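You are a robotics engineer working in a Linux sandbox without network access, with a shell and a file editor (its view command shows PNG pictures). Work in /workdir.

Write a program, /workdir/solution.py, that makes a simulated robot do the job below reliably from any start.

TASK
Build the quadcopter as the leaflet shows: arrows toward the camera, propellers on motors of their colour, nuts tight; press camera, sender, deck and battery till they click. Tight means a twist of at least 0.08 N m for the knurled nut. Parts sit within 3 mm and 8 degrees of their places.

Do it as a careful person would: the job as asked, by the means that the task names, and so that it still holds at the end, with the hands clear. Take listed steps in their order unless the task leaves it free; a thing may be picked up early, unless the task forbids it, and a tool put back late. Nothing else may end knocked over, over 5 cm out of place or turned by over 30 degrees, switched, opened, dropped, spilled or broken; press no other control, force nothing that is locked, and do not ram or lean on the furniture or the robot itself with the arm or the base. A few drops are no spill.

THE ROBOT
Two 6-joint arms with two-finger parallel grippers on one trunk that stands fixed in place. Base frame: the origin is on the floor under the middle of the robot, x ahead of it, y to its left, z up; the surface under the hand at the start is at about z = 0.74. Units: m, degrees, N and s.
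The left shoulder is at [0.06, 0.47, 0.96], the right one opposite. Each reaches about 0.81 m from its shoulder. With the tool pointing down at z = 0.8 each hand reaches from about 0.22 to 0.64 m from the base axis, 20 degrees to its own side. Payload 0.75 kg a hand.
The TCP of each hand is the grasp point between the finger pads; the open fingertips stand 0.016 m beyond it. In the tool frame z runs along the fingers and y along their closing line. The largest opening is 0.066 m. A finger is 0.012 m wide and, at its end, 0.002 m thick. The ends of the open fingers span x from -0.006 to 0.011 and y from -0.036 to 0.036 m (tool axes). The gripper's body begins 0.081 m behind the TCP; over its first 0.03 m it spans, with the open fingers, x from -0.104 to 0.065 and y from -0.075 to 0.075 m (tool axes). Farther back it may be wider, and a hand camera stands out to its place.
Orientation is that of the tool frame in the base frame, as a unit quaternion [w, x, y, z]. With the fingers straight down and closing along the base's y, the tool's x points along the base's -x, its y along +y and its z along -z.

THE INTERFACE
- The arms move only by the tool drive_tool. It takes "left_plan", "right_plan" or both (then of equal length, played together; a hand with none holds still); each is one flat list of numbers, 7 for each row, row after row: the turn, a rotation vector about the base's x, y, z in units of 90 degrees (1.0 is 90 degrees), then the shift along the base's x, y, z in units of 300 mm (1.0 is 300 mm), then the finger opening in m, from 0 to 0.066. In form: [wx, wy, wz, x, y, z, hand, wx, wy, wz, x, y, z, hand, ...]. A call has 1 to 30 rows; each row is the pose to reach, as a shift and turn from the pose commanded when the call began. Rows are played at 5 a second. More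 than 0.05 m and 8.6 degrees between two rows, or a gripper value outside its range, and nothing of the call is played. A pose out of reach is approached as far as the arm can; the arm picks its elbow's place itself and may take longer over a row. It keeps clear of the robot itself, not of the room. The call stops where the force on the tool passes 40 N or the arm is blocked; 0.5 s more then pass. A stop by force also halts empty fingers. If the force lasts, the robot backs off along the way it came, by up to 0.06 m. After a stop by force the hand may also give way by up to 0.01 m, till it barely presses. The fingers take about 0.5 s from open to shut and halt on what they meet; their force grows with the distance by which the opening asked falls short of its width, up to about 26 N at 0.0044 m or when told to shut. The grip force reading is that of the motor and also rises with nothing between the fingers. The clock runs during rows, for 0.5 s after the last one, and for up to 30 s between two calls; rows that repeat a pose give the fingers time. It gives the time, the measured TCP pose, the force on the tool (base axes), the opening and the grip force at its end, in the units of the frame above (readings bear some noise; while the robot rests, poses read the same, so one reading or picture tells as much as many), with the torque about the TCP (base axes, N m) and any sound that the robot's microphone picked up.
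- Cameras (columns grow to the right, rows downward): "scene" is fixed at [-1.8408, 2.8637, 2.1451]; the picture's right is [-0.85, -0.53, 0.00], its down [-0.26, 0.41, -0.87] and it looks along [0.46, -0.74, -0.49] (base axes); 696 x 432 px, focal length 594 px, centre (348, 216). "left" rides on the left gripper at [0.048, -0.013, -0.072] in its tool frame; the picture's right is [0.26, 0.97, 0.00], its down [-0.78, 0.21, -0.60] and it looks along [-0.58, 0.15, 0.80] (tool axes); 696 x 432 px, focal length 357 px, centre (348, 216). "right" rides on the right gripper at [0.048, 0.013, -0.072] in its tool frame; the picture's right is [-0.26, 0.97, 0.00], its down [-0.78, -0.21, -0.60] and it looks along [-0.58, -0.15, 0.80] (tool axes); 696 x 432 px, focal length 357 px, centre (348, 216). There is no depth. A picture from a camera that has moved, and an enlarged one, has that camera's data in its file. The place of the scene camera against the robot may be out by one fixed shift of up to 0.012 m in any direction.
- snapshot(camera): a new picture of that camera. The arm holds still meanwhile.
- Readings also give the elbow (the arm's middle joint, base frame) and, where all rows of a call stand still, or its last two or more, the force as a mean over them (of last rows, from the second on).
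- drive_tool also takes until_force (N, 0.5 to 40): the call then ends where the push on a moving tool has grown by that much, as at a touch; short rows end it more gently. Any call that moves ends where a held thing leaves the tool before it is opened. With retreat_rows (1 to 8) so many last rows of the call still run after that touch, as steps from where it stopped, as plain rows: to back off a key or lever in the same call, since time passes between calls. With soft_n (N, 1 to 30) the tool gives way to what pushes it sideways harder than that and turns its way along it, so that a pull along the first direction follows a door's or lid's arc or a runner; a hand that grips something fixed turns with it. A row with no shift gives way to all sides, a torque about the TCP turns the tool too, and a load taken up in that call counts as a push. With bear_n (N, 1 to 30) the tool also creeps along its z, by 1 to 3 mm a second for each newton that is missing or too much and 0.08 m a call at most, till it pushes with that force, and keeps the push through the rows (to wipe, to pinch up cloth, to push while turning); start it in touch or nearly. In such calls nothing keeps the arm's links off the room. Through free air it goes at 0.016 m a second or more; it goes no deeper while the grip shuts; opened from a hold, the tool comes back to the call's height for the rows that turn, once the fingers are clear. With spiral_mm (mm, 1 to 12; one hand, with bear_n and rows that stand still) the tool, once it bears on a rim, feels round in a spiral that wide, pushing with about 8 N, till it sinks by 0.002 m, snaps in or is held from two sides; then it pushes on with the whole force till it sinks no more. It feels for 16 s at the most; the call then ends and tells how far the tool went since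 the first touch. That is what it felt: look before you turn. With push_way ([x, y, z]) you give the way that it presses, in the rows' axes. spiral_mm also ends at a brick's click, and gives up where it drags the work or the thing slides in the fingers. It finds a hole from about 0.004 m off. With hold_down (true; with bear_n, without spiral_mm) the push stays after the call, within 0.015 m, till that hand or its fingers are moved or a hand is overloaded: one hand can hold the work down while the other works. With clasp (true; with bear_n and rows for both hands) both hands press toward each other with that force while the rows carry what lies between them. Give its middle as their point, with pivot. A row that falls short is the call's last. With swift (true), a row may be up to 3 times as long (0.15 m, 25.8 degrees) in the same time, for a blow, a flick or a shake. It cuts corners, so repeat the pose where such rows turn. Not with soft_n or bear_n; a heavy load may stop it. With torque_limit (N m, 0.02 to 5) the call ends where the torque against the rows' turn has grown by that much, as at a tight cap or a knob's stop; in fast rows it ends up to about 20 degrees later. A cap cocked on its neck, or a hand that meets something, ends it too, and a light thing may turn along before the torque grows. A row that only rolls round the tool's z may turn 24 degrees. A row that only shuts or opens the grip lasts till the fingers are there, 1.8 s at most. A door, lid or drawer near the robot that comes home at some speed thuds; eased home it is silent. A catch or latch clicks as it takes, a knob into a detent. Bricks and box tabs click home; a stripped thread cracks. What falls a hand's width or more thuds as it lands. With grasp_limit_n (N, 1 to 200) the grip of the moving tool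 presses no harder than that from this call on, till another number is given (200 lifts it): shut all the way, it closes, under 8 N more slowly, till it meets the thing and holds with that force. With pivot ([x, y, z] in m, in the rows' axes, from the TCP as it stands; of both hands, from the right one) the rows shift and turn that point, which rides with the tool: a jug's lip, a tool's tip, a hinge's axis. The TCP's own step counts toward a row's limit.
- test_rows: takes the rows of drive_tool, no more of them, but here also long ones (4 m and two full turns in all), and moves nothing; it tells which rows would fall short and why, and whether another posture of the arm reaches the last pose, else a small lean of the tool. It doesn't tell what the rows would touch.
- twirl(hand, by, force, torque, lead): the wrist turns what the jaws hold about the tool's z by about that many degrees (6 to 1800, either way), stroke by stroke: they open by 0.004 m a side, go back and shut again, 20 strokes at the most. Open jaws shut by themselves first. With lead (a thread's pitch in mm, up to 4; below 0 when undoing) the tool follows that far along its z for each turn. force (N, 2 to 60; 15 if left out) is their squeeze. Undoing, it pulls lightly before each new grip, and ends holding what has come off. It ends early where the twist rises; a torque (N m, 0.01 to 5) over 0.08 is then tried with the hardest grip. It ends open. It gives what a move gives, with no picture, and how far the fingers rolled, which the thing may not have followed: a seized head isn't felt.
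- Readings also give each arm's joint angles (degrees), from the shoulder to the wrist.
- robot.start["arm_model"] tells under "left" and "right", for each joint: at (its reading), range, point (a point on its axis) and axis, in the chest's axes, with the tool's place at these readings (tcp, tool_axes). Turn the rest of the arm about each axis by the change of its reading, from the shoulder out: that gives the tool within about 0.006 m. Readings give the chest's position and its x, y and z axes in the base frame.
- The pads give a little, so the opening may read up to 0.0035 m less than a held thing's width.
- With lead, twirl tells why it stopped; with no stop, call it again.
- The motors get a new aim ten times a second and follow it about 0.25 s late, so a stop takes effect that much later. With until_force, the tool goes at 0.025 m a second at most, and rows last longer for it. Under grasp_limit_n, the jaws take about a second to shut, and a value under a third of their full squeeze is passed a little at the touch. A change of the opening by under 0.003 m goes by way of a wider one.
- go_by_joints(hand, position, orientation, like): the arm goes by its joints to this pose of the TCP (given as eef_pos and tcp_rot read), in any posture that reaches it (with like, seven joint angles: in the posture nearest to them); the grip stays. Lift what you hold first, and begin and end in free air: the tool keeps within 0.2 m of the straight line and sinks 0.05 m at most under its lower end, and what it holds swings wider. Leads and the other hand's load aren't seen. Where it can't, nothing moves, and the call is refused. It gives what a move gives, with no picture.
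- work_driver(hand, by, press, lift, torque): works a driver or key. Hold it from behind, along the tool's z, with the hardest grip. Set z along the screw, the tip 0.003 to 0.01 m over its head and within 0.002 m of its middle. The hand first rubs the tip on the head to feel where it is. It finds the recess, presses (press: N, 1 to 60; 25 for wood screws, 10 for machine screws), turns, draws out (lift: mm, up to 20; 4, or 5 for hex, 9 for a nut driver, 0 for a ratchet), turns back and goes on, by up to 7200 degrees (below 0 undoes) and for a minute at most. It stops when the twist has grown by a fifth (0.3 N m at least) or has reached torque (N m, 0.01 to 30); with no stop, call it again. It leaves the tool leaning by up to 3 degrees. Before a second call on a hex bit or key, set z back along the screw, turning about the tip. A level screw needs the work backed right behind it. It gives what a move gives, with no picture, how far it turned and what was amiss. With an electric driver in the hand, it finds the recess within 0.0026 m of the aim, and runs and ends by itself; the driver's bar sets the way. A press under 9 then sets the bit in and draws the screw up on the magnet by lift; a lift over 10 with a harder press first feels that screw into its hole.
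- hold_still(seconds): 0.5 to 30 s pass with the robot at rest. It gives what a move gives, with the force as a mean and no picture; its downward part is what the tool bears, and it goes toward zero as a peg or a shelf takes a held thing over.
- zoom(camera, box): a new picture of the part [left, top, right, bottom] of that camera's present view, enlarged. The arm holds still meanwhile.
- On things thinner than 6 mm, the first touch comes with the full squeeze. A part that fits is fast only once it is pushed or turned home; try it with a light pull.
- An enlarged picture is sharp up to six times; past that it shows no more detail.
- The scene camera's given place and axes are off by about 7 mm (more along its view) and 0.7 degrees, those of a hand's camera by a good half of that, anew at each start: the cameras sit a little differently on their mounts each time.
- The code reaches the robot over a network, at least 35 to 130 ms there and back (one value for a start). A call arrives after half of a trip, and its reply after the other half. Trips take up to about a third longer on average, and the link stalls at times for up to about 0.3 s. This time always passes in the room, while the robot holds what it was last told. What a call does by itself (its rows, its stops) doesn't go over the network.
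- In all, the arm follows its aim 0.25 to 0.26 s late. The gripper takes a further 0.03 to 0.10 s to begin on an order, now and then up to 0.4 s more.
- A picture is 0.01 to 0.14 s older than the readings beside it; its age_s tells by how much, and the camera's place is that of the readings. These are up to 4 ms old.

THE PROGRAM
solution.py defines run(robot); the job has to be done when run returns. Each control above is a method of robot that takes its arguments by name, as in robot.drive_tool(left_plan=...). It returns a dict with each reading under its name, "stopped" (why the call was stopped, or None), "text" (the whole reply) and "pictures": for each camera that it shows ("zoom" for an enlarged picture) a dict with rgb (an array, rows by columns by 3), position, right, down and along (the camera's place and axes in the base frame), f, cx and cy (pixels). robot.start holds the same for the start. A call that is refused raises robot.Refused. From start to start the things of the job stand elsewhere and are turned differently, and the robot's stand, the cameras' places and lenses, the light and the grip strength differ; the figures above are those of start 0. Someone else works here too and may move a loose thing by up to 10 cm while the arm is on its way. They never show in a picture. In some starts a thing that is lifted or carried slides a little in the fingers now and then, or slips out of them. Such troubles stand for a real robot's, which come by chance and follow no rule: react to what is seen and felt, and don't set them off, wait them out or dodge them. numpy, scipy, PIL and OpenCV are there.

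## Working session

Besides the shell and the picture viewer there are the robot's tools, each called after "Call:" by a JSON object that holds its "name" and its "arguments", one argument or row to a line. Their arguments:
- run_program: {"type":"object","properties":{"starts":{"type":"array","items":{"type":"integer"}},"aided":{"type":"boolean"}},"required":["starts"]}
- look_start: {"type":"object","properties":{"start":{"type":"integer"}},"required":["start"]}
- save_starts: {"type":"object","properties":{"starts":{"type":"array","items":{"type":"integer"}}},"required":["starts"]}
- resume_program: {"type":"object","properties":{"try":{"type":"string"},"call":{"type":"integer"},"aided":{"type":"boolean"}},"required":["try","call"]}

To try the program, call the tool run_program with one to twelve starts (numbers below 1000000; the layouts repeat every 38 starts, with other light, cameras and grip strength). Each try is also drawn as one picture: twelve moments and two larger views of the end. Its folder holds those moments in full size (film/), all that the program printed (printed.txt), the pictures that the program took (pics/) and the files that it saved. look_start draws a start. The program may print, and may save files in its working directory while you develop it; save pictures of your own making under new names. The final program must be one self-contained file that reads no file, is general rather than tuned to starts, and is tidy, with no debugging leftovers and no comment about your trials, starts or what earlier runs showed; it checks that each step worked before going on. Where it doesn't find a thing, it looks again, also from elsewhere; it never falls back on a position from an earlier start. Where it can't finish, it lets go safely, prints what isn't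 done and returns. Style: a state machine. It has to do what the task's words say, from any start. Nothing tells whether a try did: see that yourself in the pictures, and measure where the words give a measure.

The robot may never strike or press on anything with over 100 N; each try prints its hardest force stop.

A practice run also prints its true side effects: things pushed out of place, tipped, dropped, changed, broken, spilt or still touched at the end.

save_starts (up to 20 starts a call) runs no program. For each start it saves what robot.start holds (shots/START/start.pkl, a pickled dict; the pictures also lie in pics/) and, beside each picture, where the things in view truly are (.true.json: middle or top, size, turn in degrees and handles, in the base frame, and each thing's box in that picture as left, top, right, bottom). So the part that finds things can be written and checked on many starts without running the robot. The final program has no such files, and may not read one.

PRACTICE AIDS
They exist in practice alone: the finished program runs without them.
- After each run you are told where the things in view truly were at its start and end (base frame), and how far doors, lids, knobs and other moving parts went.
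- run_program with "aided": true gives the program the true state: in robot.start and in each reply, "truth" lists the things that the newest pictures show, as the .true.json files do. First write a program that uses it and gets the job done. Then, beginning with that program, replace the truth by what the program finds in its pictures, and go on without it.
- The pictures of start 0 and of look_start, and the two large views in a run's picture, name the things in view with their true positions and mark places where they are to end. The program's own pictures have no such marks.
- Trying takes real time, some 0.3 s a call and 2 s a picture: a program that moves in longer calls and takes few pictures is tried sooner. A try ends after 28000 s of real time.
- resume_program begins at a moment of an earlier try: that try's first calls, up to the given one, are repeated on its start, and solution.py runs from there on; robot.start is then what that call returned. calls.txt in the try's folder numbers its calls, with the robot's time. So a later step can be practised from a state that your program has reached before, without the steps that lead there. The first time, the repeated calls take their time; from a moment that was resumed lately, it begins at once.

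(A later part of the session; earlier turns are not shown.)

```bash
cd /workdir; cat src/i_plan.py src/j_hand.py
```

```text
# ---------------------------------------------------------------------------- planning

REGRASP, FRAME_MOVE, EASY_REACH = 4.0, 8.0, 572.0
FINGER_ROOM = ((13, 3, 0.0), (8, 1, 1.5), (5, 0, 5.0), (3, 0, 9.0))

Move = namedtuple('Move', 'cost thing hand grasp start start_gap goal goal_gap index dragged step',
                  defaults=(False, None))


class Planner:
    """Chooses the next pick and place. A leaning tool, tight room and each regrasp add cost."""

    def __init__(self, room, hands):
        self.room, self.hands = room, hands

    @staticmethod
    def finger_room(tools, width, heights):
        """For each tool pose, the cost of the room round it and how far the fingers may open."""
        cost, gap = np.full(len(tools), np.inf), np.zeros(len(tools))
        for extra, margin, price in FINGER_ROOM:
            tips, body = gripper_points(width + 2 * margin + 2, width + extra)
            for which in np.array_split(np.flatnonzero(np.isinf(cost)), 1 + len(tools) // 500):
                which = which[heights.clearance(apply_all(tools[which], tips), margin) > -1.8]
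                which = which[heights.clearance(apply_all(tools[which], body), margin + 2) > margin]
                cost[which], gap[which] = price, extra
        return cost, gap

    def ways(self, symmetries, grasps, poses, heights, care=1.0):
        """Cost, finger gap and best symmetry of each grasp, for each pose of a part and each hand."""
        tools = poses[:, None, None] @ symmetries[:, None] @ np.array([g.T for g in grasps])
        widths = np.broadcast_to([g.width for g in grasps], tools.shape[:3])
        tilt, roll = np.degrees(np.arccos(np.clip([-tools[..., 2, 2], tools[..., 2, 1]], -1, 1)))
        level = (tilt < 63) & (np.abs(roll - 90) < 30)
        cost, gap = np.full((2, *tilt.shape), np.inf), np.zeros(tilt.shape)
        for own, hand in zip(cost, self.hands):
            q = hand.joints_for(tools[level])
            strain = 0.002 * np.abs(q[:, 5]) + 3 * ramp(q[:, 2], 46, 24) ** 2 + ramp(np.abs(q[:, 5]), 155, 169)
            reached = hand.reaches(tools[level]) & hand.reaches(raised(tools[level], 50))
            own[level] = np.where(reached, strain, np.inf)
        for width in {g.width for g in grasps}:
            which = np.isfinite(cost).any(0) & (widths == width)
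            price, gap[which] = self.finger_room(tools[which], width, heights)
            cost[:, which] += price
        cost += care * (tilt / 20) ** 2 + ((roll - 90) / 15) ** 2 + [g.cost / 2 for g in grasps]
        best = cost.argmin(2)
        gap = gap[np.arange(len(poses))[:, None], best, np.arange(len(grasps))]
        return np.array([cost.min(2), gap, best]).transpose(0, 2, 1, 3)

    def ease(self, kind, poses, heights):
        """The cost of the best grasp on a part, for each of some poses."""
        return self.ways(kind.symmetries, kind.grasps, poses, heights)[0].min((1, 2), initial=np.inf)

    def spots(self, part, heights, rests=()):
        """Free places to set a part down, upright or as it lies: between the hands and near it."""
        kind, side = part.kind, np.sign(part.T[1, 3])
        grid = np.array([(x, y, 0.0) for x in range(250, 600, 14) for y in range(-448, 449, 14)])
        grid[:, 2] = self.room.floor(grid)
        between = np.max([np.linalg.norm(grid - SHOULDER[hand], axis=1) for hand in HANDS], 0)
        near = np.linalg.norm(grid - [380, 250 * side, TABLE], axis=1)
        rests = rests or [R for R in kind.rests if R[2, 2] > 0.9 or R is kind.rest(part.T)]
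        poses = []
        for R in [R for rest in rests for R in kind.turns(rest, 30)]:
            middle = R @ kind.shape.middle * [1, 1, 0] + (kind.shape.corners @ R[2]).min() * UP
            points = kind.shape.points @ R.T - middle
            if 0.1 < R[2, 2] < 0.5:
                points = points - points[:, 2:] * R[:, 2]
            points = grid[:, None] + points
            free = (heights.under(points, 10) <= grid[:, 2:]).all(1)
            free &= on_map(self.room.bare, points - [15, 0, 0]).all(1)
            for distance, count in ((between, 6), (near, 3)):
                left = free.copy()
                for _ in range(count):
                    if left.any():
                        point = grid[left][distance[left].argmin()]
                        left &= np.linalg.norm(grid - point, axis=1) > 30
                        poses.append(pose(point - middle, R))
        return np.array(poses).reshape(-1, 4, 4)

    def transfer(self, thing, goals, heights, extra=0.0, care=1.0, grasps=()):
        """The first move of the cheapest way to bring a thing to one of the goals, or None."""
        symmetries = thing.kind.symmetries
        holder = [hand for hand in self.hands if hand.load is thing]
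        grasps = (grasps or thing.kind.grasps) + [
            Grasp(inv(raised(hand.hold, 2.5)), hand.held_width, 0) for hand in holder]
        start = self.ways(symmetries, grasps, thing.T[None], heights)[:, 0]
        for hand in holder:
            start[0] = np.inf
            start[:, self.hands.index(hand), -1] = 0
        if np.isinf(start[0]).all():
            return None
        ends, extra = self.ways(symmetries, grasps, goals, heights, care), extra + np.zeros(len(goals))
        if (start[0] + ends[0]).min(initial=np.inf) > REGRASP + 1 and thing is not self.room.frame:
            spots = self.spots(thing, heights)
            stops = self.ways(symmetries, grasps, spots, heights)
            onward = (ends[0] + extra[:, None, None]).min(0, initial=np.inf)
            for _ in range(2):
                rest = (stops[0] + onward).min((1, 2)) + REGRASP
                onward = np.minimum(onward, (stops[0] + rest[:, None, None]).min(0, initial=np.inf))
            goals, ends, extra = np.r_[goals, spots], np.hstack([ends, stops]), np.r_[extra, rest]
        total = start[0] + ends[0] + extra[:, None, None]
        if not np.isfinite(total).any():
            return None
        index, hand, grasp = np.unravel_index(total.argmin(), total.shape)
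        (_, start_gap, first), (_, goal_gap, last) = start[:, hand, grasp], ends[:, index, hand, grasp]
        first, last = symmetries[[int(first), int(last)]]
        return Move(total.min(), thing, self.hands[hand], grasps[grasp]._replace(T=last @ grasps[grasp].T),
                    thing.T @ first @ inv(last), start_gap, goals[index], goal_gap, index)

    def mounting(self, steps, without=()):
        """The cheapest move toward one of some steps of the same kind, or None."""
        frame = self.room.frame.T
        steps = [step for step in steps if step.kind is not NUT or any(
            hand.reaches(raised(frame @ step.seat @ grasp_pose(yaw, 0, 4), 15), 42)
            for hand in self.hands for yaw in (0, 180))]
        goals = np.array([frame @ step.seat for step in steps]).reshape(-1, 4, 4)
        parts = self.room.loose(steps[0].kind) if steps else []
        parts = [hand.load for hand in self.hands if hand.load in parts] or parts
        moves = [self.transfer(part, goals, self.room.heights([part, *without]), care=3) for part in parts]
        move = min(filter(None, moves), key=lambda move: move.cost, default=None)
        return move._replace(step=steps[move.index]) if move and move.index < len(steps) else move

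    def clearing(self, part, keep_free=()):
        """A move that takes a loose part to a free spot where it can be picked up again, or None."""
        others = [thing for thing in self.room.things() if thing is not part]
        later = Heights(self.room.ground, others + list(keep_free))
        spots = self.spots(part, later)
        distance = np.linalg.norm(spots[:, :2, 3] - part.T[:2, 3], axis=1)
        extra = distance / 100 + 9 * (distance < 50) * bool(keep_free)
        return self.transfer(part, spots, self.room.heights([part]),
                             extra + self.ease(part.kind, spots, later).clip(0, 20))

    def righting(self, part):
        """A move toward turning a part that lies upside down or on its side on to an end, or None."""
        kind, heights, rest = part.kind, self.room.heights([part]), part.kind.rest(part.T)
        if not kind.ends or any(rest[2] @ R[2] > 0.9 for R in (np.eye(3), *kind.ends)):
            return None
        return self.transfer(part, self.spots(part, heights, kind.ends), heights,
                             grasps=kind.turnovers(rest))

    def sparing(self, steps):
        """A move that takes away a loose part that the propellers would shut in, or None."""
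        room = self.room
        blades = [Thing(step.kind.shape, room.frame.T @ step.seat) for step in steps
                  if {step.kind, steps[0].kind} <= set(PROPELLERS.values())]
        for part in room.loose():
            if any(norm(blade.middle - part.middle) < 110 + part.shape.radius for blade in blades):
                now = room.heights([part])
                costs = [self.ease(part.kind, part.T[None], h)[0] for h in (now, Heights(now.cells, blades))]
                move = costs[1] > costs[0] + REGRASP and self.clearing(part, blades)
                if move:
                    return move
        return None

    def unblocking(self, steps):
        """A move that takes away the neighbour that is in the way of the next step, or None."""
        for part in self.room.loose(steps[0].kind):
            for other in self.room.loose():
                gap = norm(other.middle - part.middle) - other.shape.radius - part.shape.radius
                if other is not part and gap < 60 and self.mounting(steps, [other]):
                    move = self.clearing(other, [part])
                    if move:
                        return move
        return None

    def effort(self, places, steps):
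        """A rough cost of the coming steps, for each place of the frame."""
        total = np.zeros(len(places))
        for order, step in enumerate(steps):
            costs, reaches = [], []
            for hand in HANDS:
                out = ((places @ step.seat)[:, :3, 3] - SHOULDER[hand]) * [1, 1, 0]
                reaches.append(np.linalg.norm(out, axis=1) - EASY_REACH)
                along = [np.abs((unit(out) * (places[:, :3, :3] @ rz(yaw)[:, 0])).sum(1))
                         for hold in step.kind.holds
                         for yaw in range(hold[0], hold[0] + 180, step.kind.period or 15)]
                sine = reaches[-1] / (215 * np.max(along, 0) + 1)
                far = [norm((part.middle - SHOULDER[hand])[:2]) > 640
                       for part in self.room.loose(step.kind)] or [0]
                costs.append(2 * (np.degrees(np.arcsin(sine.clip(0, 1))) / 20) ** 2
                             + 5 * np.mean(far) + 0.3 * ramp(reaches[-1], -40, 0))
            unturnable = 12 * (step.kind is NUT) * (np.min(reaches, 0) > 0)
            total += 0.9 ** order * np.minimum(np.min(costs, 0) + unturnable, 14)
        return total

    def frame_places(self):
        """The places where the frame could stand if no loose part were in the way."""
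        room, frame = self.room, self.room.frame
        points = room.points_of(frame)
        points = points[np.abs(points[:, :2]).max(1) > 75][::2]
        feet = np.array([(x, y, 0.0) for x, y in MOTORS])
        fixed, places = Heights(room.ground, room.trays), []
        grid = np.array([pose([x, y, TABLE]) for x in range(300, 561, 10) for y in range(-300, 301, 12)])
        for yaw in range(0, 360, 10):
            row = grid @ pose(R=rz(yaw))
            row = row[on_map(room.bare, apply_all(row, feet) - [24, 0, 0]).all(1)]
            places.append(row[fixed.clearance(apply_all(row, points), 9) > -1])
        return np.concatenate(places)

    def blocking(self, thing, places):
        """Which loose parts are in the way of a thing, for each of some places."""
        shadow = Heights(0 * self.room.ground, self.room.with_riders(thing))
        back, loose = thing.T @ np.linalg.inv(places), self.room.loose()
        blocked = np.zeros((len(places), len(loose)), bool)
        for column, part in zip(blocked.T, loose):
            if part is not thing:
                column[:] = shadow.under(apply_all(back @ part.T, part.shape.points), 12).max(1) > TABLE
        return blocked

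    def making_room(self, move, places):
        """The move itself if these places are free for its thing, else one that clears them."""
        thing = move.thing
        parts = itertools.compress(self.room.loose(), self.blocking(thing, places).any(0))
        ghosts = [Thing(rider.shape, shifted(place @ inv(thing.T) @ rider.T, [7 * i, 7 * j, 0]))
                  for place in places for rider in self.room.with_riders(thing) for i, j in CORNERS]
        moves = [self.clearing(part, ghosts) for part in parts] + [move]
        return moves[0] if all(moves) else None

    def relocating(self, steps, ready, needed):
        """A move toward a place of the frame that is better, or one that works at all, or None."""
        room, frame, here = self.room, self.room.frame, self.room.frame.T
        places = self.frame_places()
        blocked = self.blocking(frame, places)
        in_hand = any(hand.load is frame for hand in self.hands)
        extra = (self.effort(places, steps) + (1000 if in_hand else 5) * blocked.sum(1)
                 + np.linalg.norm((places - here) @ np.diag([40, 0, 0, 1]), axis=(1, 2)) / 200)
        limit = np.inf if needed else self.effort(here[None], steps)[0] - FRAME_MOVE
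        for _ in range(6):
            best = np.argsort(extra)[:400]
            best = best[extra[best] < limit]
            move = self.transfer(frame, places[best], room.heights(room.assembly()), extra[best])
            if not move or move.cost > limit:
                return self.dragging(frame) if len(best) and not move and not in_hand else None
            place = places[best[move.index]]
            in_the_way = list(itertools.compress(room.loose(), blocked[best[move.index]]))
            room.put(frame, place)
            works = (not ready or any(part.kind is ready[0].kind for part in in_the_way)
                     or self.mounting(ready, in_the_way))
            room.put(frame, here)
            move = works and self.making_room(move, place[None])
            if move:
                return move
            extra[np.linalg.norm((places - place) @ [100, 0, 0, 1], axis=1) < 35] = np.inf
        return None

    def dragging(self, thing):
        """A move that slides a thing toward the robot if no hand can lift it, or None."""
        room, kind, fixed = self.room, thing.kind, self.room.trays
        heights, plain = room.heights(room.with_riders(thing)), np.eye(4)[None]
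        if np.isfinite(self.ease(kind, thing.T[None], heights)[0]):
            return None
        fixed = Heights(room.ground, fixed if thing is room.frame else fixed + room.assembly())
        lanes = [np.array([shifted(thing.T, part * length * rz(angle)[:, 0]) for part in (0.3, 0.6, 1)])
                 for angle in range(105, 256, 15) for length in (25, 45, 70)]
        lanes = [lane for lane in lanes
                 if fixed.clearance(apply_all(lane, room.points_of(thing)), 3).min() > -3]
        tugs = kind.tugs()
        costs = self.ways(plain, tugs, thing.T[None], heights)[0, 0].min(0)
        tugs, moves = [tugs[i] for i in np.argsort(costs)[:60]], []
        for index, lane in enumerate(lanes):
            cost, gap, _ = self.ways(plain, tugs, np.r_[thing.T[None], lane], heights)
            total = (cost[0] + cost[1:].max(0) + 5 * self.blocking(thing, lane).any(0).sum()
                     + min(self.ease(kind, lane[2:], fixed)[0], 20 - norm(lane[2] - thing.T) / 20))
            hand, tug = np.unravel_index(total.argmin(), total.shape)
            if np.isfinite(total.min()):
                moves.append(Move(total.min(), thing, self.hands[hand], tugs[tug], thing.T,
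                                  gap[0, hand, tug], lane[2], gap[3, hand, tug], index, True))
        move = min(moves, key=lambda move: move.cost, default=None)
        return move and self.making_room(move, lanes[move.index])

    def dropping(self, load):
        """A move that frees the hand, or None."""
        return self.relocating([], [], True) if load is self.room.frame else self.clearing(load)

    def plan(self, steps):
        """The next move for the steps that are still to do, or None."""
        kind = steps[0].kind
        ready = [step for step in steps if step.kind is kind and not step.part]
        for hand in self.hands:
            if hand.load is self.room.frame:
                return self.relocating(steps, [], True)
            if hand.load:
                worth_trying = hand.load.kind is kind and hand.tries < 2
                return worth_trying and self.mounting(ready) or self.clearing(hand.load)

        def for_any_part(way):
            return next(filter(None, map(way, self.room.loose(kind))), None)

        return (self.relocating(steps, ready, False) or self.sparing(steps) or self.mounting(ready)
                or for_any_part(self.righting) or self.unblocking(ready) or for_any_part(self.dragging)
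                or self.relocating(steps, ready, True))
# ---------------------------------------------------------------------------- a hand in the room

class Hand(Arm):
    """An arm that finds its way through the room and knows what it holds, and how."""

    def __init__(self, robot, hand, room):
        super().__init__(robot, hand)
        self.room, self.load, self.hold, self.held_width = room, None, None, 0.0
        self.tries = 0
        self.rest = pose([300, 470 * SIDE[hand], 1020], ry(180))

    @property
    def dropped(self):
        return self.load is not None and (
            'left the tool' in self.stopped or self.width < 0.6 * self.held_width)

    def play(self, aims, openings=None, **options):
        done = super().play(aims, openings, **options)
        if self.load:
            self.room.put(self.load, self.tool @ self.hold)
        if self.dropped:
            raise Trouble(f'the {self.load.kind.name} slipped out of the fingers')
        return done

    def clearances(self, tools, heights, margin=10):
        """How far the gripper and its load stay above everything, at each of some poses."""
        width = round(self.width) if self.load else OPEN
        points = np.concatenate(gripper_points(width, width))[::2]
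        if self.load:
            points = np.r_[points, apply(self.hold, self.room.points_of(self.load))]
        return heights.clearance(apply_all(np.array(tools), points), margin)

    def obstacles(self):
        return self.room.heights(self.room.with_riders(self.load) if self.load else ())

    def within_reach(self, T, inward=0.0):
        """A pose drawn toward the shoulder by so much, or as far as it takes to reach it."""
        toward = unit((SHOULDER[self.hand] - T[:3, 3]) * [1, 1, 0])
        poses = np.array([shifted(T, toward * (inward + more)) for more in range(0, 90, 3)])
        return poses[(self.joints_for(poses)[:, 2] > 22).argmax()]

    def above(self, T, least):
        """The lowest free pose that is at least so high over T."""
        poses = [raised(T, least + more) for more in range(0, 80, 5)]
        free = self.clearances(poses, self.obstacles(), 6) > 7
        return self.within_reach(poses[free.argmax()])

    def travel(self, T, opening=None):
        """Goes to a pose in free air by the lowest way that clears everything."""
        if not self.aim_known:
            self.jump(self.within_reach(raised(self.tool, 15)))
        heights, ends, best = self.obstacles(), (self.tool, T), (-np.inf, [T])
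        first, last = np.minimum(self.clearances(ends, heights) - 3, 16)
        low = min(end[2, 3] for end in ends)
        for lift, inward in sorted(itertools.product(range(0, 300, 12), (0, 50, 130)), key=sum):
            turns = [self.within_reach(raised(end, max(0, low + lift - end[2, 3])), inward) for end in ends]
            q = self.joints_for(np.array([ends[0], *turns, T]))
            if not np.isfinite(q).all():
                continue
            spare = min(self.clearances([forward(self.hand, between + self.offsets) for between in
                                         np.linspace(a, b, 3 + int(norm((b - a) * [2, 2, 2, 1, 1, 0.5]) / 4))],
                                        heights).min() - wanted
                        for a, b, wanted in zip(q, q[1:], (first, 16, last)))
            if spare > best[0]:
                best = spare, [way for way, end in zip(turns, ends) if norm(way - end) > 3] + [T]
            if spare >= 0:
                break
        self.follow(best[1], 15 if self.load is self.room.frame else 40, opening, free=False)

    def withdraw(self, height=45.0):
        self.line(self.above(self.tool, height), 12, free=self.load is not self.room.frame)

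    def let_go(self):
        """Lowers the load on to whatever is under it and leaves it there."""
        self.line(raised(self.tool, -self.clearances([self.tool], self.obstacles(), 0)[0]), 6, free=False)
        self.load = None
        self.grip(self.width + 8)
        self.withdraw()

    def park(self):
        if norm(self.tool - self.rest) > 25:
            self.travel(self.rest, None if self.load else OPEN)

    def viewpoints(self, point, distance, count):
        """Free poses that show a point from different sides and with different rolls of the wrist."""
        angles = np.array(list(itertools.product(range(-180, 180, 10), range(-35, 41, 5))))
        sight = self.mount[:3, 3] + distance * unit([-0.54, 0.14 * SIDE[self.hand], 0.83])
        poses = np.array([pose(point, rz(yaw) @ ry(180 - pitch)) for yaw, pitch in angles]) @ pose(-sight)
        good = self.reaches(poses) & (self.clearances(poses, self.obstacles(), 20) > 40)
        good &= poses[:, 0, 3] - 100 * poses[:, 0, 2] > 240
        rolls = self.joints_for(poses)[:, 5]
        for k, roll in enumerate(np.linspace(-125, 125, count) * (1 if self.q[5] < 0 else -1)):
            if good.any():
                misfit = np.abs(rolls - roll) + 1.5 * np.abs(angles[:, 1] - (-30, 10)[k % 2])
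                best = np.where(good, misfit, np.inf).argmin()
                good &= np.abs(angles - angles[best]).sum(1) > 20
                yield poses[best]

    def look_from(self, T):
        self.travel(T, None if self.load else OPEN)
        return self.look()
```

```bash
cd /workdir; cat src/k_job.py
```

```text
# ---------------------------------------------------------------------------- the job

State = enum.Enum('State', 'START SURVEY CALIBRATE CHOOSE SEARCH APPROACH GRASP DRAG CARRY SET_DOWN '
                           'ALIGN INSERT PRESS RELEASE INSPECT SCREW RECOVER CHECK FINISH DONE')

SURVEY_POSES = ((0, 230, -22), (0, 420, -20), (-5, 530, -5), (-20, 540, 0), (-22, 430, -20),
                (-35, 270, -22), (-55, 380, -20), (-40, 480, -15), (-35, 610, 20), (-48, 580, 10),
                (-62, 500, -10))
MOST_MOVES, MOST_SURVEYS, ENOUGH_EDGES = 30, 3, 55
TIGHT, WRIST_FRICTION = 0.08, 0.06


class Job:
    """The state machine. Each state is the method of its name and returns the next state."""

    def __init__(self, robot):
        self.robot, self.room = robot, Room()
        self.hands = [Hand(robot, hand, self.room) for hand in HANDS]
        self.planner = Planner(self.room, self.hands)
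        self.calibration = Calibration(self.hands)
        self.steps = leaflet(FRAMES[0])
        self.hand, self.move, self.lost, self.views = self.hands[0], None, None, []
        self.looked, self.moves, self.surveys = None, 0, 0

    def run(self):
        state = State.START
        while state is not State.DONE and self.moves < MOST_MOVES + 10:
            try:
                state = getattr(self, state.name.lower())()
            except (Trouble, self.robot.Refused) as trouble:
                print(f'{state.name}: {trouble}')
                state, self.moves = State.RECOVER, self.moves + 1
        left = [step.kind.name for step in self.steps if not step.done]
        print('Not done: ' + ', '.join(left) if left else 'The quadcopter is built.')

    # ---- helpers

    def use(self, hand):
        """Makes one hand the working one, with the other out of its way."""
        self.hand = hand
        for other in self.hands:
            if other is not hand:
                other.park()
        return hand

    def nearest_hand(self, point):
        return min(self.hands, key=lambda hand: (not hand.load, norm(point - SHOULDER[hand.hand])))

    def lose(self, thing):
        self.lost = thing
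        if thing in self.room.parts:
            self.room.parts.remove(thing)

    def finished(self, step):
        step.done = True
        self.moves = self.surveys = 0

    def showing(self, view):
        """How many of the frame's edge samples should show past the fingers and other things."""
        frame = self.room.frame
        return Outline(frame.shape, frame.T, view, self.room.around(frame)).weight.sum()

    def see(self, thing, views, reach, cov=None):
        """Corrects a thing's pose from close views, the newest first; False if it isn't there."""
        kind, T = thing.kind, thing.T
        if cov is None:
            T, cov = self.room.expected(thing, reach)
        turns = (0, -reach / 2.5, reach / 2.5) if reach > 6 and kind.period else (0,)
        fit = locate(kind.shape, [nudged(T, [0, 0, angle, 0, 0, 0]) for angle in turns], views, cov,
                     reach, self.room.around(thing))
        if not kind.period:
            fit.T[:3, :3] = swing(T[:3, 2], fit.T[:3, 2]) @ T[:3, :3]
        seen = fit.quality > (0.2 if thing is self.room.frame else 0.25)
        if seen:
            self.room.put(thing, fit.T)
        return seen

    def must_see(self, thing, views, reach):
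        if not (self.see(thing, views, reach) or self.see(thing, views[:1], 2.5 * reach)):
            self.lose(thing)
            raise Trouble(f'the {thing.kind.name} is not where it was')

    def see_load(self, view, cov=None):
        """Corrects how the load sits in the fingers. Unless it has slid, its distance is kept."""
        hand, load, before = self.hand, self.hand.load, self.hand.load.T
        sight, steady = unit(load.middle - view.eye), spread(0.7, 1, 1, 1)
        steady[3:, 3:] -= 0.998 * np.outer(sight, sight)
        seen = self.see(load, [view], 3, steady if cov is None else cov)
        if not seen or cov is None and norm(difference(load.T, before) / [3, 3, 3, 1, 1, 1]) > 1:
            self.see(load, [view], 10, spread(8, 8, 4, 3))
        hand.hold = inv(hand.tool) @ load.T

    def misfit(self, view):
        """The turn and shift from the load to its seat, as far as a view shows them."""
        frame = self.room.frame
        self.see_load(view)
        if self.showing(view) > ENOUGH_EDGES and not self.see(frame, [view], 3):
            self.see(frame, [view], 6)
        return difference(frame.T @ self.move.step.seat, self.hand.load.T)

    def over_goal(self, height):
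        """The tool's pose with its load so high over its goal."""
        goal = self.room.frame.T @ self.move.step.seat if self.move.step else self.move.goal
        return raised(goal @ inv(self.hand.hold), height)

    def calibrate_on(self, view):
        """Keeps a view from afar, and learns from it if it shows the frame."""
        frame = self.room.frame
        self.views.append(view)
        fit, kind = find_frame(view, spread(3, 10, 50, 10))
        if frame and (fit.quality < 0.3 or kind is not frame.kind):
            fit = locate(frame.shape, [frame.T], [view], spread(2, 3, 10, 5), 15)
        if fit.quality > 0.3:
            if not frame:
                self.room.frame, self.steps = Thing(kind.shape, fit.T, kind), leaflet(kind)
            self.calibration.add(view, fit)
            self.room.frame.T = self.calibration.place

    def take_stock(self, views):
        """Finds the frame again, and missing parts. True if nothing is lost any more."""
        room, frame, before = self.room, self.room.frame, self.room.frame.T
        for T in (before, likeliest_place(frame, views)):
            room.put(frame, T)
            near = sorted(views, key=self.showing, reverse=True)[:3]
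            if near and self.showing(near[0]) > ENOUGH_EDGES and self.see(frame, near, 8):
                room.put(frame, on_table(frame.T))
                self.lost = None if self.lost is frame else self.lost
                break
        else:
            room.put(frame, before)
        missing = self.lost and self.lost is not frame and room.missing(self.lost.kind)
        room.find_parts(views)
        if missing and room.missing(self.lost.kind) < missing:
            self.lost = None
        return not self.lost

    # ---- looking around

    def start(self):
        for hand in self.hands:
            picture = self.robot.start['pictures'][hand.hand]
            hand.mount, hand.gain = find_mount(hand.hand, picture), white_balance([picture['rgb']])
            hand.follow([hand.rest], opening=OPEN)
            hand.jump(hand.rest)
        return State.SURVEY

    def survey(self):
        """Sweeps both hands over the table, each time a little differently."""
        first = not self.room.trays
        self.views, self.surveys = [], self.surveys + 1
        if self.surveys > MOST_SURVEYS:
            self.moves = max(self.moves, MOST_MOVES)
            return State.FINISH
        aside = (0, 1, -1)[(self.surveys - first) % 3]
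        for hand in self.hands:
            self.use(hand)
            for azimuth, radius, pitch in SURVEY_POSES:
                R = rz((azimuth + 7 * aside) * SIDE[hand.hand])
                T = pose(SHOULDER[hand.hand] + R @ [radius, 0, 30], R @ ry(180 - pitch) @ rz(40 * aside))
                if first:
                    hand.follow([T], free=False)
                    self.calibrate_on(hand.look())
                else:
                    self.views.append(hand.look_from(T))
        if first:
            return State.CALIBRATE if self.room.frame else State.SURVEY
        self.take_stock(self.views)
        if self.lost is self.room.frame:
            return State.SURVEY
        self.lost = None
        return State.CHOOSE

    def calibrate(self):
        """Views the frame from all round to find the joints' offsets, then maps the table."""
        for hand in self.hands[::-1]:
            for T in self.use(hand).viewpoints(self.room.frame.T[:3, 3], 280, 6):
                self.calibrate_on(hand.look_from(T))
        for view in self.views:
            view.move(forward(view.arm.hand, view.q + view.arm.offsets))
        self.room.survey(self.views)
        self.room.find_parts(self.views)
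        return State.SURVEY if any(map(self.room.missing, KIT)) else State.CHOOSE

    def search(self):
        """Looks round the place where a thing was lost."""
        point = np.r_[self.lost.middle[:2], TABLE]
        hand = self.use(self.nearest_hand(point))
        views = [hand.look_from(T) for T in hand.viewpoints(point, 250, 4)]
        return State.CHOOSE if self.take_stock(views) else State.SURVEY

    def choose(self):
        steps = [step for step in self.steps if not step.done]
        self.views, self.moves = [], self.moves + 1
        if self.moves > MOST_MOVES:
            return State.FINISH
        if self.lost:
            return State.SEARCH
        if not steps:
            return State.CHECK
        if any(step.part for step in steps) and not self.hand.load:
            return State.SCREW
        if not self.room.loose(steps[0].kind):
            return State.SURVEY
        self.move = self.planner.plan(steps)
        if self.move:
            self.take_over()
            return State.CARRY if self.hand.load else State.APPROACH
        print(f'There is no way to fit the {steps[0].kind.name} as things lie.')
        hand = self.use(self.nearest_hand(self.room.frame.middle))
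        thing = hand.load or self.room.loose(steps[0].kind)[0]
        if hand.load:
            hand.let_go()
        self.lose(thing)
        return State.SEARCH

    def take_over(self):
        """Takes on the planned move's hand and its choice among the thing's like-looking poses."""
        self.room.put(self.move.thing, self.move.start)
        if self.use(self.move.hand).load:
            self.hand.hold = inv(self.hand.tool) @ self.move.start

    # ---- picking up

    def approach(self):
        """Goes over the thing and looks whether it is still there, with room round it."""
        hand, move, thing, kind = self.hand, self.move, self.move.thing, self.move.thing.kind
        hand.travel(hand.above(move.start @ move.grasp.T, 45), OPEN)
        self.views = [hand.look()]
        self.room.see_trays(self.views[0])
        self.must_see(thing, self.views, 14)
        frame = self.room.frame
        if 0 < norm(frame.middle - thing.middle) < 190 and self.showing(self.views[0]) > 3 * ENOUGH_EDGES:
            self.must_see(frame, self.views, 5)
        if kind.twins:
            poses = [thing.T @ pose(R=rz(yaw)) for yaw in (0, *kind.twins)]
            thing.T = poses[agreement(kind.shape, poses, self.views).argmax()]
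        tool, heights = thing.T @ move.grasp.T, self.room.heights(self.room.with_riders(thing))
        gap = self.planner.finger_room(tool[None], move.grasp.width, heights)[1][0]
        if norm(difference(thing.T, move.start)) > 12 or not hand.reaches(tool, 21):
            return State.CHOOSE
        if gap < min(move.start_gap, 8) and self.looked is not thing:
            self.looked = thing
            return State.CHOOSE
        self.move = move._replace(start_gap=gap or move.start_gap)
        return State.GRASP

    def grasp(self):
        """Goes down round the thing under the camera's eye, and shuts the fingers."""
        hand, thing, grasp = self.hand, self.move.thing, self.move.grasp
        hand.line(raised(thing.T @ grasp.T, 16), 20, opening=grasp.width + 14)
        self.views.insert(0, hand.look())
        self.must_see(thing, self.views, 5)
        if self.move.start_gap < FINGER_ROOM[0][0]:
            hand.settle(raised(thing.T @ grasp.T, 13), opening=grasp.width + self.move.start_gap)
        for _ in range(2):
            hand.settle(thing.T @ grasp.T)
            self.must_see(thing, [hand.look()], 3)
            if norm((thing.T @ grasp.T - hand.tool)[:3, 3]) < 3:
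                break
        else:
            raise Trouble(f'the fingers did not get round the {thing.kind.name}')
        hold = inv(hand.tool) @ thing.T
        hand.grip(0)
        if self.move.dragged:
            return State.DRAG
        if not -4 < hand.width - grasp.width < 1.5:
            raise Trouble(f'the fingers shut to {hand.width:.1f} mm on the {thing.kind.name}')
        hold[1, 3] = inv(grasp.T)[1, 3]
        hand.load, hand.hold, hand.held_width, hand.tries = thing, hold, grasp.width, 0
        self.room.put(thing, hand.tool @ hold)
        hand.withdraw(22)
        self.see_load(hand.look(), spread(1.5, 3, 1, 0.15))
        return State.CARRY

    def drag(self):
        hand, move = self.hand, self.move
        way = (move.goal - move.start)[:3, 3]
        hand.line(shifted(hand.tool, way), 6, free=False)
        self.room.put(move.thing, shifted(move.thing.T, way))
        hand.grip(move.grasp.width + move.goal_gap)
        hand.withdraw()
        self.lose(move.thing)
        return State.SEARCH

    def carry(self):
        hand, step = self.hand, self.move.step
        hand.travel(hand.above(self.over_goal(0), 14 + (step.kind.entry if step else 8)))
        return State.ALIGN if step else State.SET_DOWN

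    def set_down(self):
        hand = self.hand
        self.see_load(hand.look())
        hand.line(self.over_goal(6), 8, free=False)
        hand.line(self.over_goal(0), 3, free=False)
        hand.bear(2, apply(hand.tool, TIP))
        return State.RELEASE

    # ---- fitting

    def align(self):
        """Brings the part just over its pins or its pocket. If it hides the frame, peeks past it."""
        hand, frame, entry = self.hand, self.room.frame, self.move.step.kind.entry
        hand.sounds, hand.tries, view = '', hand.tries + 1, hand.look()
        self.see_load(view)
        if self.showing(view) < ENOUGH_EDGES or not self.see(frame, [view], 12):
            aside = hand.above(shifted(hand.tool, 35 * unit(hand.tool[:3, 0] * [1, 1, 0])), 15)
            self.must_see(frame, [hand.look_from(aside)], 12)
            view = hand.look_from(hand.above(self.over_goal(0), entry + 10))
        misfit = self.misfit(view)
        if norm(misfit[:5]) > 6 or -misfit[5] > entry + 24:
            hand.line(self.over_goal(entry + 10), 10)
            self.misfit(hand.look())
        hand.line(self.over_goal(entry + 2), 8)
        return State.INSERT

    def insert(self):
        """Bears lightly and slides by what the camera shows till the part sinks and comes to rest.
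        Where it stands on a pin or a wall, taps all round that place."""
        hand, kind = self.hand, self.move.step.kind
        stuck, push, lowest = 0, 3.5, np.inf
        for _ in range(32):
            misfit = self.misfit(hand.look())
            height, off, touches = -misfit[5], norm(misfit[3:5]), hand.force[2] > 3.8
            sinks, lowest = height < lowest - 0.9, min(height, lowest)
            stuck = 0 if sinks else stuck + touches
            push = np.clip(push + 0.4 * max(4.5 - hand.force[2], -2) * (touches or not sinks), 2.5, 8)
            home = height < (kind.slides if stuck > 1 else 1.9 if touches else 0.4) and off < 2.2
            if home or 'snap' in hand.sounds:
                return State.PRESS if kind.clicks else State.RELEASE
            if off > 6 or norm(misfit[:2]) > 9 or stuck > 5 or height < -4:
                break
            slide = np.r_[misfit[2] * (kind.period > 0), (1 if touches else 0.7) * misfit[3:5]]
            threaded = 4 < height < kind.entry - 4.5
            if threaded and sinks and kind not in PROPELLERS.values():
                hand.line(raised(hand.tool, max(-0.5 - height, -18)), 5, free=False)
            elif touches and not sinks:
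                radius = (0.7, 1.2, 0.5, 1.6, 0.9)[stuck - 1]
                ring = [np.r_[0, radius * rz(60 * k + 30 * stuck)[:2, 0]] for k in range(6)]
                hand.tap(push, hand.load.T[:3, 3], slide + np.array(ring + [np.zeros(3)]))
            else:
                hand.bear(push + threaded, hand.load.T[:3, 3], slide)
        raise Trouble(f'the {kind.name} does not go in')

    def press(self):
        """Presses ever harder till the part clicks."""
        hand, forces = self.hand, [27, 21, 15, 10, 6]
        while 'snap' not in hand.sounds:
            if not forces:
                raise Trouble(f'the {hand.load.kind.name} does not click')
            hand.bear(forces.pop(), hand.load.T[:3, 3], rows=2)
        return State.RELEASE

    def release(self):
        hand, move = self.hand, self.move
        hand.bear(1, apply(hand.tool, TIP))
        hand.load = None
        hand.grip(move.grasp.width + min(move.goal_gap, 8))
        self.room.put(move.thing, self.over_goal(0) @ hand.hold)
        hand.withdraw(35)
        return State.INSPECT

    def inspect(self):
        """Looks whether the thing has stayed where it was put."""
        hand, thing, step = self.hand, self.move.thing, self.move.step
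        hand.grip(OPEN)
        views = [hand.look()]
        self.must_see(thing, views, 5)
        if step:
            self.must_see(self.room.frame, views, 5)
            if not self.sits(thing, step.seat, views[0]):
                raise Trouble(f'the {thing.kind.name} does not sit in its place')
            step.part, thing.seat = thing, step.seat
            if step.kind is not NUT:
                self.finished(step)
        return State.CHOOSE

    def sits(self, part, seat, view):
        """Whether a part is seen in its seat. Along the line of sight a picture tells less."""
        misfit = difference(part.T, self.room.frame.T @ seat)
        sight = unit(part.middle - view.eye)
        return (norm(misfit[:3]) < 7 and norm(np.cross(misfit[3:], sight)) < 2
                and abs(misfit[3:] @ sight) < (2.8 if np.ptp(part.shape.corners[:, 0]) > 30 else 5))

    # ---- screwing

    def on_nut(self, nut, roll):
        """The tool's pose upright on a nut, with the nut on the wrist's axis."""
        T = pose(nut.T[:3, 3] + (TIP[2] + 4) * UP, ry(180))
        return T @ pose(R=rz(roll - self.hand.joints_for(T)[5]))

    def screw(self):
        """Turns a nut down stroke by stroke till it is tight."""
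        step = next(step for step in self.steps if step.part and not step.done)
        nut, frame = step.part, self.room.frame
        hand = self.use(self.nearest_hand(nut.middle))
        hand.travel(hand.above(self.on_nut(nut, -160), 20), 34)
        self.must_see(frame, [hand.look()], 10)
        hand.line(self.on_nut(nut, -166), 8)
        for _ in range(14):
            self.must_see(frame, [hand.look()], 4)
            if norm((self.on_nut(nut, -166) - hand.tool)[:3, 3] * [1, 1, 0.5]) > 1.3:
                hand.settle(self.on_nut(nut, -166))
            hand.roll(168, 0, torque_limit=0.06)
            if not 12 < hand.width < 18:
                step.part = None
                self.lose(nut)
                raise Trouble('the fingers missed the nut')
            if hand.stopped and self.tighten():
                break
            nut.seat = raised(nut.seat, max(-0.73, NUT_TIGHT - nut.seat[2, 3]))
            hand.roll(-166, 30)
        else:
            raise Trouble('the nut does not get tight')
        hand.grip(30)
        hand.withdraw(35)
        nut.seat = step.seat = raised(step.seat, NUT_TIGHT - NUT_LOOSE)
        self.finished(step)
        return State.CHOOSE

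    def tighten(self):
        """Turns on by small steps till the wrist feels that the nut is tight; False if it runs on."""
        hand = self.hand
        for _ in range(5):
            if hand.twist() > TIGHT + WRIST_FRICTION:
                return True
            hand.roll(min(hand.aim[5] + 2.5, 175), 0)
        return False

    # ---- ending

    def recover(self):
        """Gets the working hand back into free air."""
        for hand in self.hands:
            if hand.dropped:
                self.lose(hand.load)
                hand.load = None
        hand = self.hand
        if not hand.load:
            hand.grip(hand.width + 8)
        if hand.clearances([hand.tool], hand.obstacles())[0] < 12:
            hand.withdraw(15)
        return State.CHOOSE

    def check(self):
        """Looks the finished quadcopter over from both sides."""
        frame, views = self.room.frame, []
        for hand in self.hands:
            views += [hand.look_from(T) for T in self.use(hand).viewpoints(frame.middle, 230, 2)]
        for step in self.steps:
            part, verdicts = step.part, []
            for view in best_views(views, part.middle, part.shape.radius, 3 * (step.seat[2, 3] >= MOTOR_TOP)):
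                if self.see(frame, [view], 6) and self.see(part, [view], 3):
                    verdicts.append(self.sits(part, step.seat, view))
            step.done = any(verdicts) or not verdicts
        self.moves = MOST_MOVES
        return State.FINISH

    def finish(self):
        """Sets down what is still held and takes the hands away."""
        for hand in self.hands:
            if hand.load:
                self.hand, self.move = hand, self.planner.dropping(hand.load)
                if self.move and self.moves < MOST_MOVES + 5:
                    self.take_over()
                    self.carry()
                hand.let_go()
        for hand in self.hands:
            hand.park()
        return State.DONE


def run(robot):
    Job(robot).run()
```

```bash
cd /workdir/dev; cat dbg.py rp.py lay.py t_det.py ed.py
```

```text
import sys,time,pickle,traceback
sys.path.insert(0,'/workdir/dev')
from rec import Rec
np.set_printoptions(precision=1,suppress=True,linewidth=170)
def run(robot):
    robot=Rec(robot); real=sys.stdout; sys.stdout=open('out.txt','w',buffering=1); t0=time.time(); fits=open('fits.pkl','wb'); job=Job(robot); cur=[None]; G=globals()
    def wrap(name):
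        f=getattr(Job,name)
        def g(s):
            robot.tag=name; m=s.move
            if name=='approach' or name=='carry' and cur[0]=='choose':
                print(f"MOVE {m.thing.kind.name} {m.hand.hand} cost {m.cost:.1f} tilt",*[round(180-tilt_of(T@m.grasp.T)) for T in(m.start,m.goal)],'gaps',m.start_gap,m.goal_gap,'from',m.start[:3,3],'to',m.goal[:3,3],'seat' if m.step else 'drag' if m.dragged else 'spot')
            if name=='choose': pickle.dump(dict(n=robot._n,ground=s.room.ground[::4,::4],bare=s.room.bare[::4,::4],F=s.room.frame.T,trays=[t.T for t in s.room.trays],parts=[(t.kind.name,t.T,t.seat) for t in s.room.parts],done=[x.done for x in s.steps],arms={h.hand:(h.offsets,h.mount,h.gain) for h in s.hands}),open(f'state{robot._n:04d}.pkl','wb'))
            print(f'#{robot._n} {name} {time.time()-t0:.0f}s'); cur[0]=name
            r=f(s)
            if name=='screw': print('   NOTE twist',getattr(s,'tw',0),s.hand.sounds)
            if name in('insert','press'): print('   sounds',s.hand.sounds,'F',s.hand.force,'tq',s.hand.torque.round(2).tolist())
            if name=='calibrate': print('   offsets',*[h.offsets for h in s.hands],np.array(s.calibration.trusts),'missing',[k.name for k in KIT if s.room.missing(k)])
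            return r
        setattr(Job,name,g)
    for st in State:
        if st.name!='DONE': wrap(st.name.lower())
    look=Arm.look
    def look2(s):
        v=look(s); v.n=robot._n-1; v.width=s.width; pickle.dump(dict(view=v.n,hand=s.hand,tool=v.tool,q=s.q,mount=s.mount,gain=s.gain,width=s.width,f=v.f,tag=cur[0]),fits); return v
    Arm.look=look2
    loc=G['locate']; names={k.shape:k.name for k in [*KIT,*FRAMES]}
    def locate2(shape,guesses,views,cov,reach,others=(),**kw):
        f=loc(shape,guesses,views,cov,reach,others,**kw); nm=names.get(shape)
        pickle.dump(dict(fit=nm,views=[v.n for v in views],T=f.T,guess=guesses[0],cov=cov,reach=reach,q=f.quality,support=f.support,others=[(names.get(a),T) for a,T in others if a in names],tag=cur[0]),fits); fits.flush()
        print(f'     {views[0].n} {nm} q{f.quality:.2f} s{f.support:.0f}',difference(f.T,guesses[0])); return f
    G['locate']=locate2
    mf=Job.misfit
    def misfit2(s,*a):
        m=mf(s,*a); print('   MISFIT',s.hand.load.kind.name,m,'F',s.hand.force,s.hand.sounds); pickle.dump(dict(misfit=m,kind=s.hand.load.kind.name,n=robot._n-1,tool=s.hand.tool,hand=s.hand.hand,tag=cur[0],hold=s.hand.hold),fits); return m
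    Job.misfit=misfit2
    tw=Arm.twist
    def tw2(s): t=tw(s); job.tw=round(t,2); print('     twist',job.tw); return t
    Arm.twist=tw2
    if 'PATCH' in G: PATCH(job,robot)
    try: job.run()
    except Exception: traceback.print_exc(file=sys.stdout); print('CRASH',file=real)
    print('left',sum(not s.done for s in job.steps),f'{time.time()-t0:.0f}s cpu {time.process_time():.0f}',file=real)
"""replay helpers. CLI: rp.py run cols size n[:name]... -> /tmp/m.png (name: crop round that fit; '-' no overlay)"""
from dv import *
KINDS={k.name:k for k in [*KIT,FRAMES[0]]}
class Run:
    def __init__(s,d):
        s.d=d if d[0]=='/' else '/workdir/runs/'+d; s.V={}; s.fits=[]; s.mis=[]
        with open(s.d+'/fits.pkl','rb') as f:
            while True:
                try: e=pickle.load(f)
                except Exception: break
                if 'view' in e: s.V[e['view']]=e
                elif 'fit' in e: s.fits.append(e)
                else: s.mis.append(e)
        s._log=None; s.kinds=dict(KINDS)
        f=[f for f in s.fits if f['fit']=='frame' and f['q']>0.3]
        if f: f=f[0]; s.kinds['frame']=max(FRAMES,key=lambda k:refine(k.shape,f['T'],[s.view(f['views'][0])],f['T'],f['cov'],rounds=((3,1,1),)).quality)
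    @property
    def log(s):
        s._log=s._log or load(s.d); return s._log
    def view(s,n):
        e=s.V[n]; rgb=cv2.imread(glob.glob(f'{s.d}/img/{n:04d}_*.jpg')[0])[...,::-1].copy()
        v=View(dict(rgb=rgb,f=e['f'],cx=348,cy=216),e['gain'],e['mount'],e['tool'],Shape(finger_solids(e['width'],0.8))); v.n=n; v.hand=e['hand']; v.q=e['q']; v.width=e['width']; return v
    def others(s,f): return [(s.kinds[a].shape,T) for a,T in f['others']]
    def at(s,n,name=None): return [f for f in s.fits if f['views'][0]==n and (not name or name in f['fit'])]
    def state(s,n): return pickle.load(open(max(f for f in glob.glob(s.d+'/state*.pkl') if int(f[-8:-4])<=n),'rb'))
    def show(s,n,name=None,size=400,overlay=True):
        v=s.view(n); fs=list({f['fit']:f for f in s.at(n,name)}.values()); k=3 if name else 2
        im=cv2.resize(v.rgb[...,::-1],None,fx=k,fy=k,interpolation=cv2.INTER_CUBIC); allp=[]
        for f in fs:
            sh=s.kinds[f['fit']].shape; o=Outline(sh,f['T'],v,s.others(f),most=2000); allp.append(v.project(apply(f['T'],sh.corners))[0]*k)
            if len(o.points)<2 or not overlay: continue
            o.measure(f['T'],3); m,w,_=o.residuals(f['T'],0.8); P=(o.place(f['T'])[0]+0.5)*k-0.5
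            for p,ww in zip(P,w/o.weight): cv2.circle(im,(int(p[0]*16),int(p[1]*16)),12 if name else 22,(255,255,0) if ww>0.3 else (255,0,255),-1,cv2.LINE_AA,4)
        if name:
            P=np.concatenate(allp); c=(P.min(0)+P.max(0))/2; z=max(P.max(0)-P.min(0))*1.3+60
            im=cv2.warpAffine(im,np.array([[size/z,0,size/2-c[0]*size/z],[0,size/z,size/2-c[1]*size/z]]),(size,size),flags=cv2.INTER_AREA)
        else: im=cv2.resize(im,(size,size*432//696),interpolation=cv2.INTER_AREA)
        return label(im,f"{n} {s.V[n]['tag']} "+' '.join(f"{f['fit'][:5]} {f['q']:.2f}/{f['support']:.0f}" for f in fs))
if __name__=='__main__':
    r=Run(sys.argv[1]); ims=[]
    for a in sys.argv[4:]:
        n,_,name=a.strip('-').partition(':'); ims.append(r.show(max(k for k in r.V if k<=int(n) and (not name or r.at(k,name))),name,int(sys.argv[3]),a[-1]!='-'))
    sheet(ims,int(sys.argv[2]))
from dv import *
def rundir(n): return [d for d in glob.glob(f'/workdir/runs/01[6-9]_start{n}')][0]
def truths(L):
    out=[]
    for e in L:
        for t in e['r'].get('truth',[]):
            if 'centre' in t and not any(o['name']==t['name'] and norm(np.subtract(o['centre'],t['centre']))<.004 for o in out): out.append(t)
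    return out
def cache(n):
    run=rundir(n); R=FakeRobot(run); arms={h:Arm(R,h) for h in HANDS}; C=Calibration(arms); S=list(shots(run)); info=[]
    for h,a in arms.items():
        a.mount=find_mount(h,R.start['pictures'][h])[1]; a.gain=white_balance([R.start['pictures'][h]['rgb']])
    for e,h,r in S:
        a=arms[h]; a.read(r); v=View(pic(e),a.gain,a.mount,a.tool,Shape(finger_solids(66,.8))); v.hand,v.q=h,a.q
        f,sw=find_frame(v,spread(3,10,50,10))
        if f.quality<.3 and e['tag']=='calib': f=locate(FRAMES[0].shape,[C.place()],[v],spread(2,3,10,5),15)
        if f.quality>.3:
            if not C.places: C.new_place(f.T)
            C.add(v,f); C.solve()
        info.append((list(e['r']['pictures'].values())[0],h,a.q,e['tag'],f.quality))
    d=dict(views=info,arms={h:(a.offsets,a.mount,a.gain) for h,a in arms.items()},F=C.place(),truth=truths(load(run)),misses=np.array(C.misses))
    pickle.dump(d,open(f'/workdir/cache/{n}.pkl','wb')); return d
def layout(n,views=True):
    d=pickle.load(open(f'/workdir/cache/{n}.pkl','rb')); V=[]; fing=Shape(finger_solids(66,.8))
    for p,h,q,tag,_ in d['views'] if views else []:
        o,m,g=d['arms'][h]; v=View(dict(p,rgb=cv2.imread(p['file'])[...,::-1]),g,m,forward(h,q+o),fing); v.hand,v.q,v.tag=h,q,tag; V.append(v)
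    d['V']=V; return d
if __name__=='__main__':
    for n in map(int,sys.argv[1:]):
        d=cache(n); print(n,len(d['truth']),len(d['misses']),np.std(d['misses'],0),flush=True)
from lay import *
NAMES={'power board':'red power board','spacer':'orange stack spacer','flight board':'blue flight board','camera':'white flight camera','sender':'silver video sender','standoff':'purple standoff','deck':'top deck','battery':'yellow flight battery','nut':'knurled nut','blue propeller':'blue propeller','green propeller':'green propeller'}
if __name__=='__main__':
  for n in map(int,sys.argv[1:]):
    d=layout(n); V=d['V']; room=Room(); room.frame=Thing(FRAMES[0].shape,d["F"],FRAMES[0]); room.survey(V); room.find_parts(V)
    bad=[th.kind.name for th in room.parts if not [t for t in d['truth'] if t['name']==NAMES[th.kind.name] and norm(np.array(t['centre'])*1e3-th.middle)<18]]
    if bad or len(room.parts)!=19: print(n,len(room.parts),bad)
    pickle.dump(dict(ground=room.ground,bare=room.bare,F=d['F'],trays=[t.T for t in room.trays],parts=[(t.kind.name,t.T) for t in room.parts]),open(f'../cache/room{n}.pkl','wb'))
def sub(f,a,b,n=1):
    import glob
    p=glob.glob(f'/workdir/src/{f}*.py')[0]; s=open(p).read(); assert s.count(a)==n,(f,a[:50],s.count(a)); open(p,'w').write(s.replace(a,b))
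def fn(f,name,new):
    """replace a def (method or function) by new text"""
    import glob,re
    p=glob.glob(f'/workdir/src/{f}*.py')[0]; L=open(p).read().split('\n'); I=[i for i,l in enumerate(L) if re.match(rf'\s*(def|class) {name}\b',l)]; assert len(I)==1,(name,I)
    i=I[0]; ind=len(L[i])-len(L[i].lstrip()); j=i+1
    while j<len(L) and (not L[j].strip() or len(L[j])-len(L[j].lstrip())>ind): j+=1
    while not L[j-1].strip(): j-=1
    open(p,'w').write('\n'.join(L[:i]+(new.strip('\n').split('\n') if new else [])+L[j+(not new)*(1+(ind==0)):]))
```

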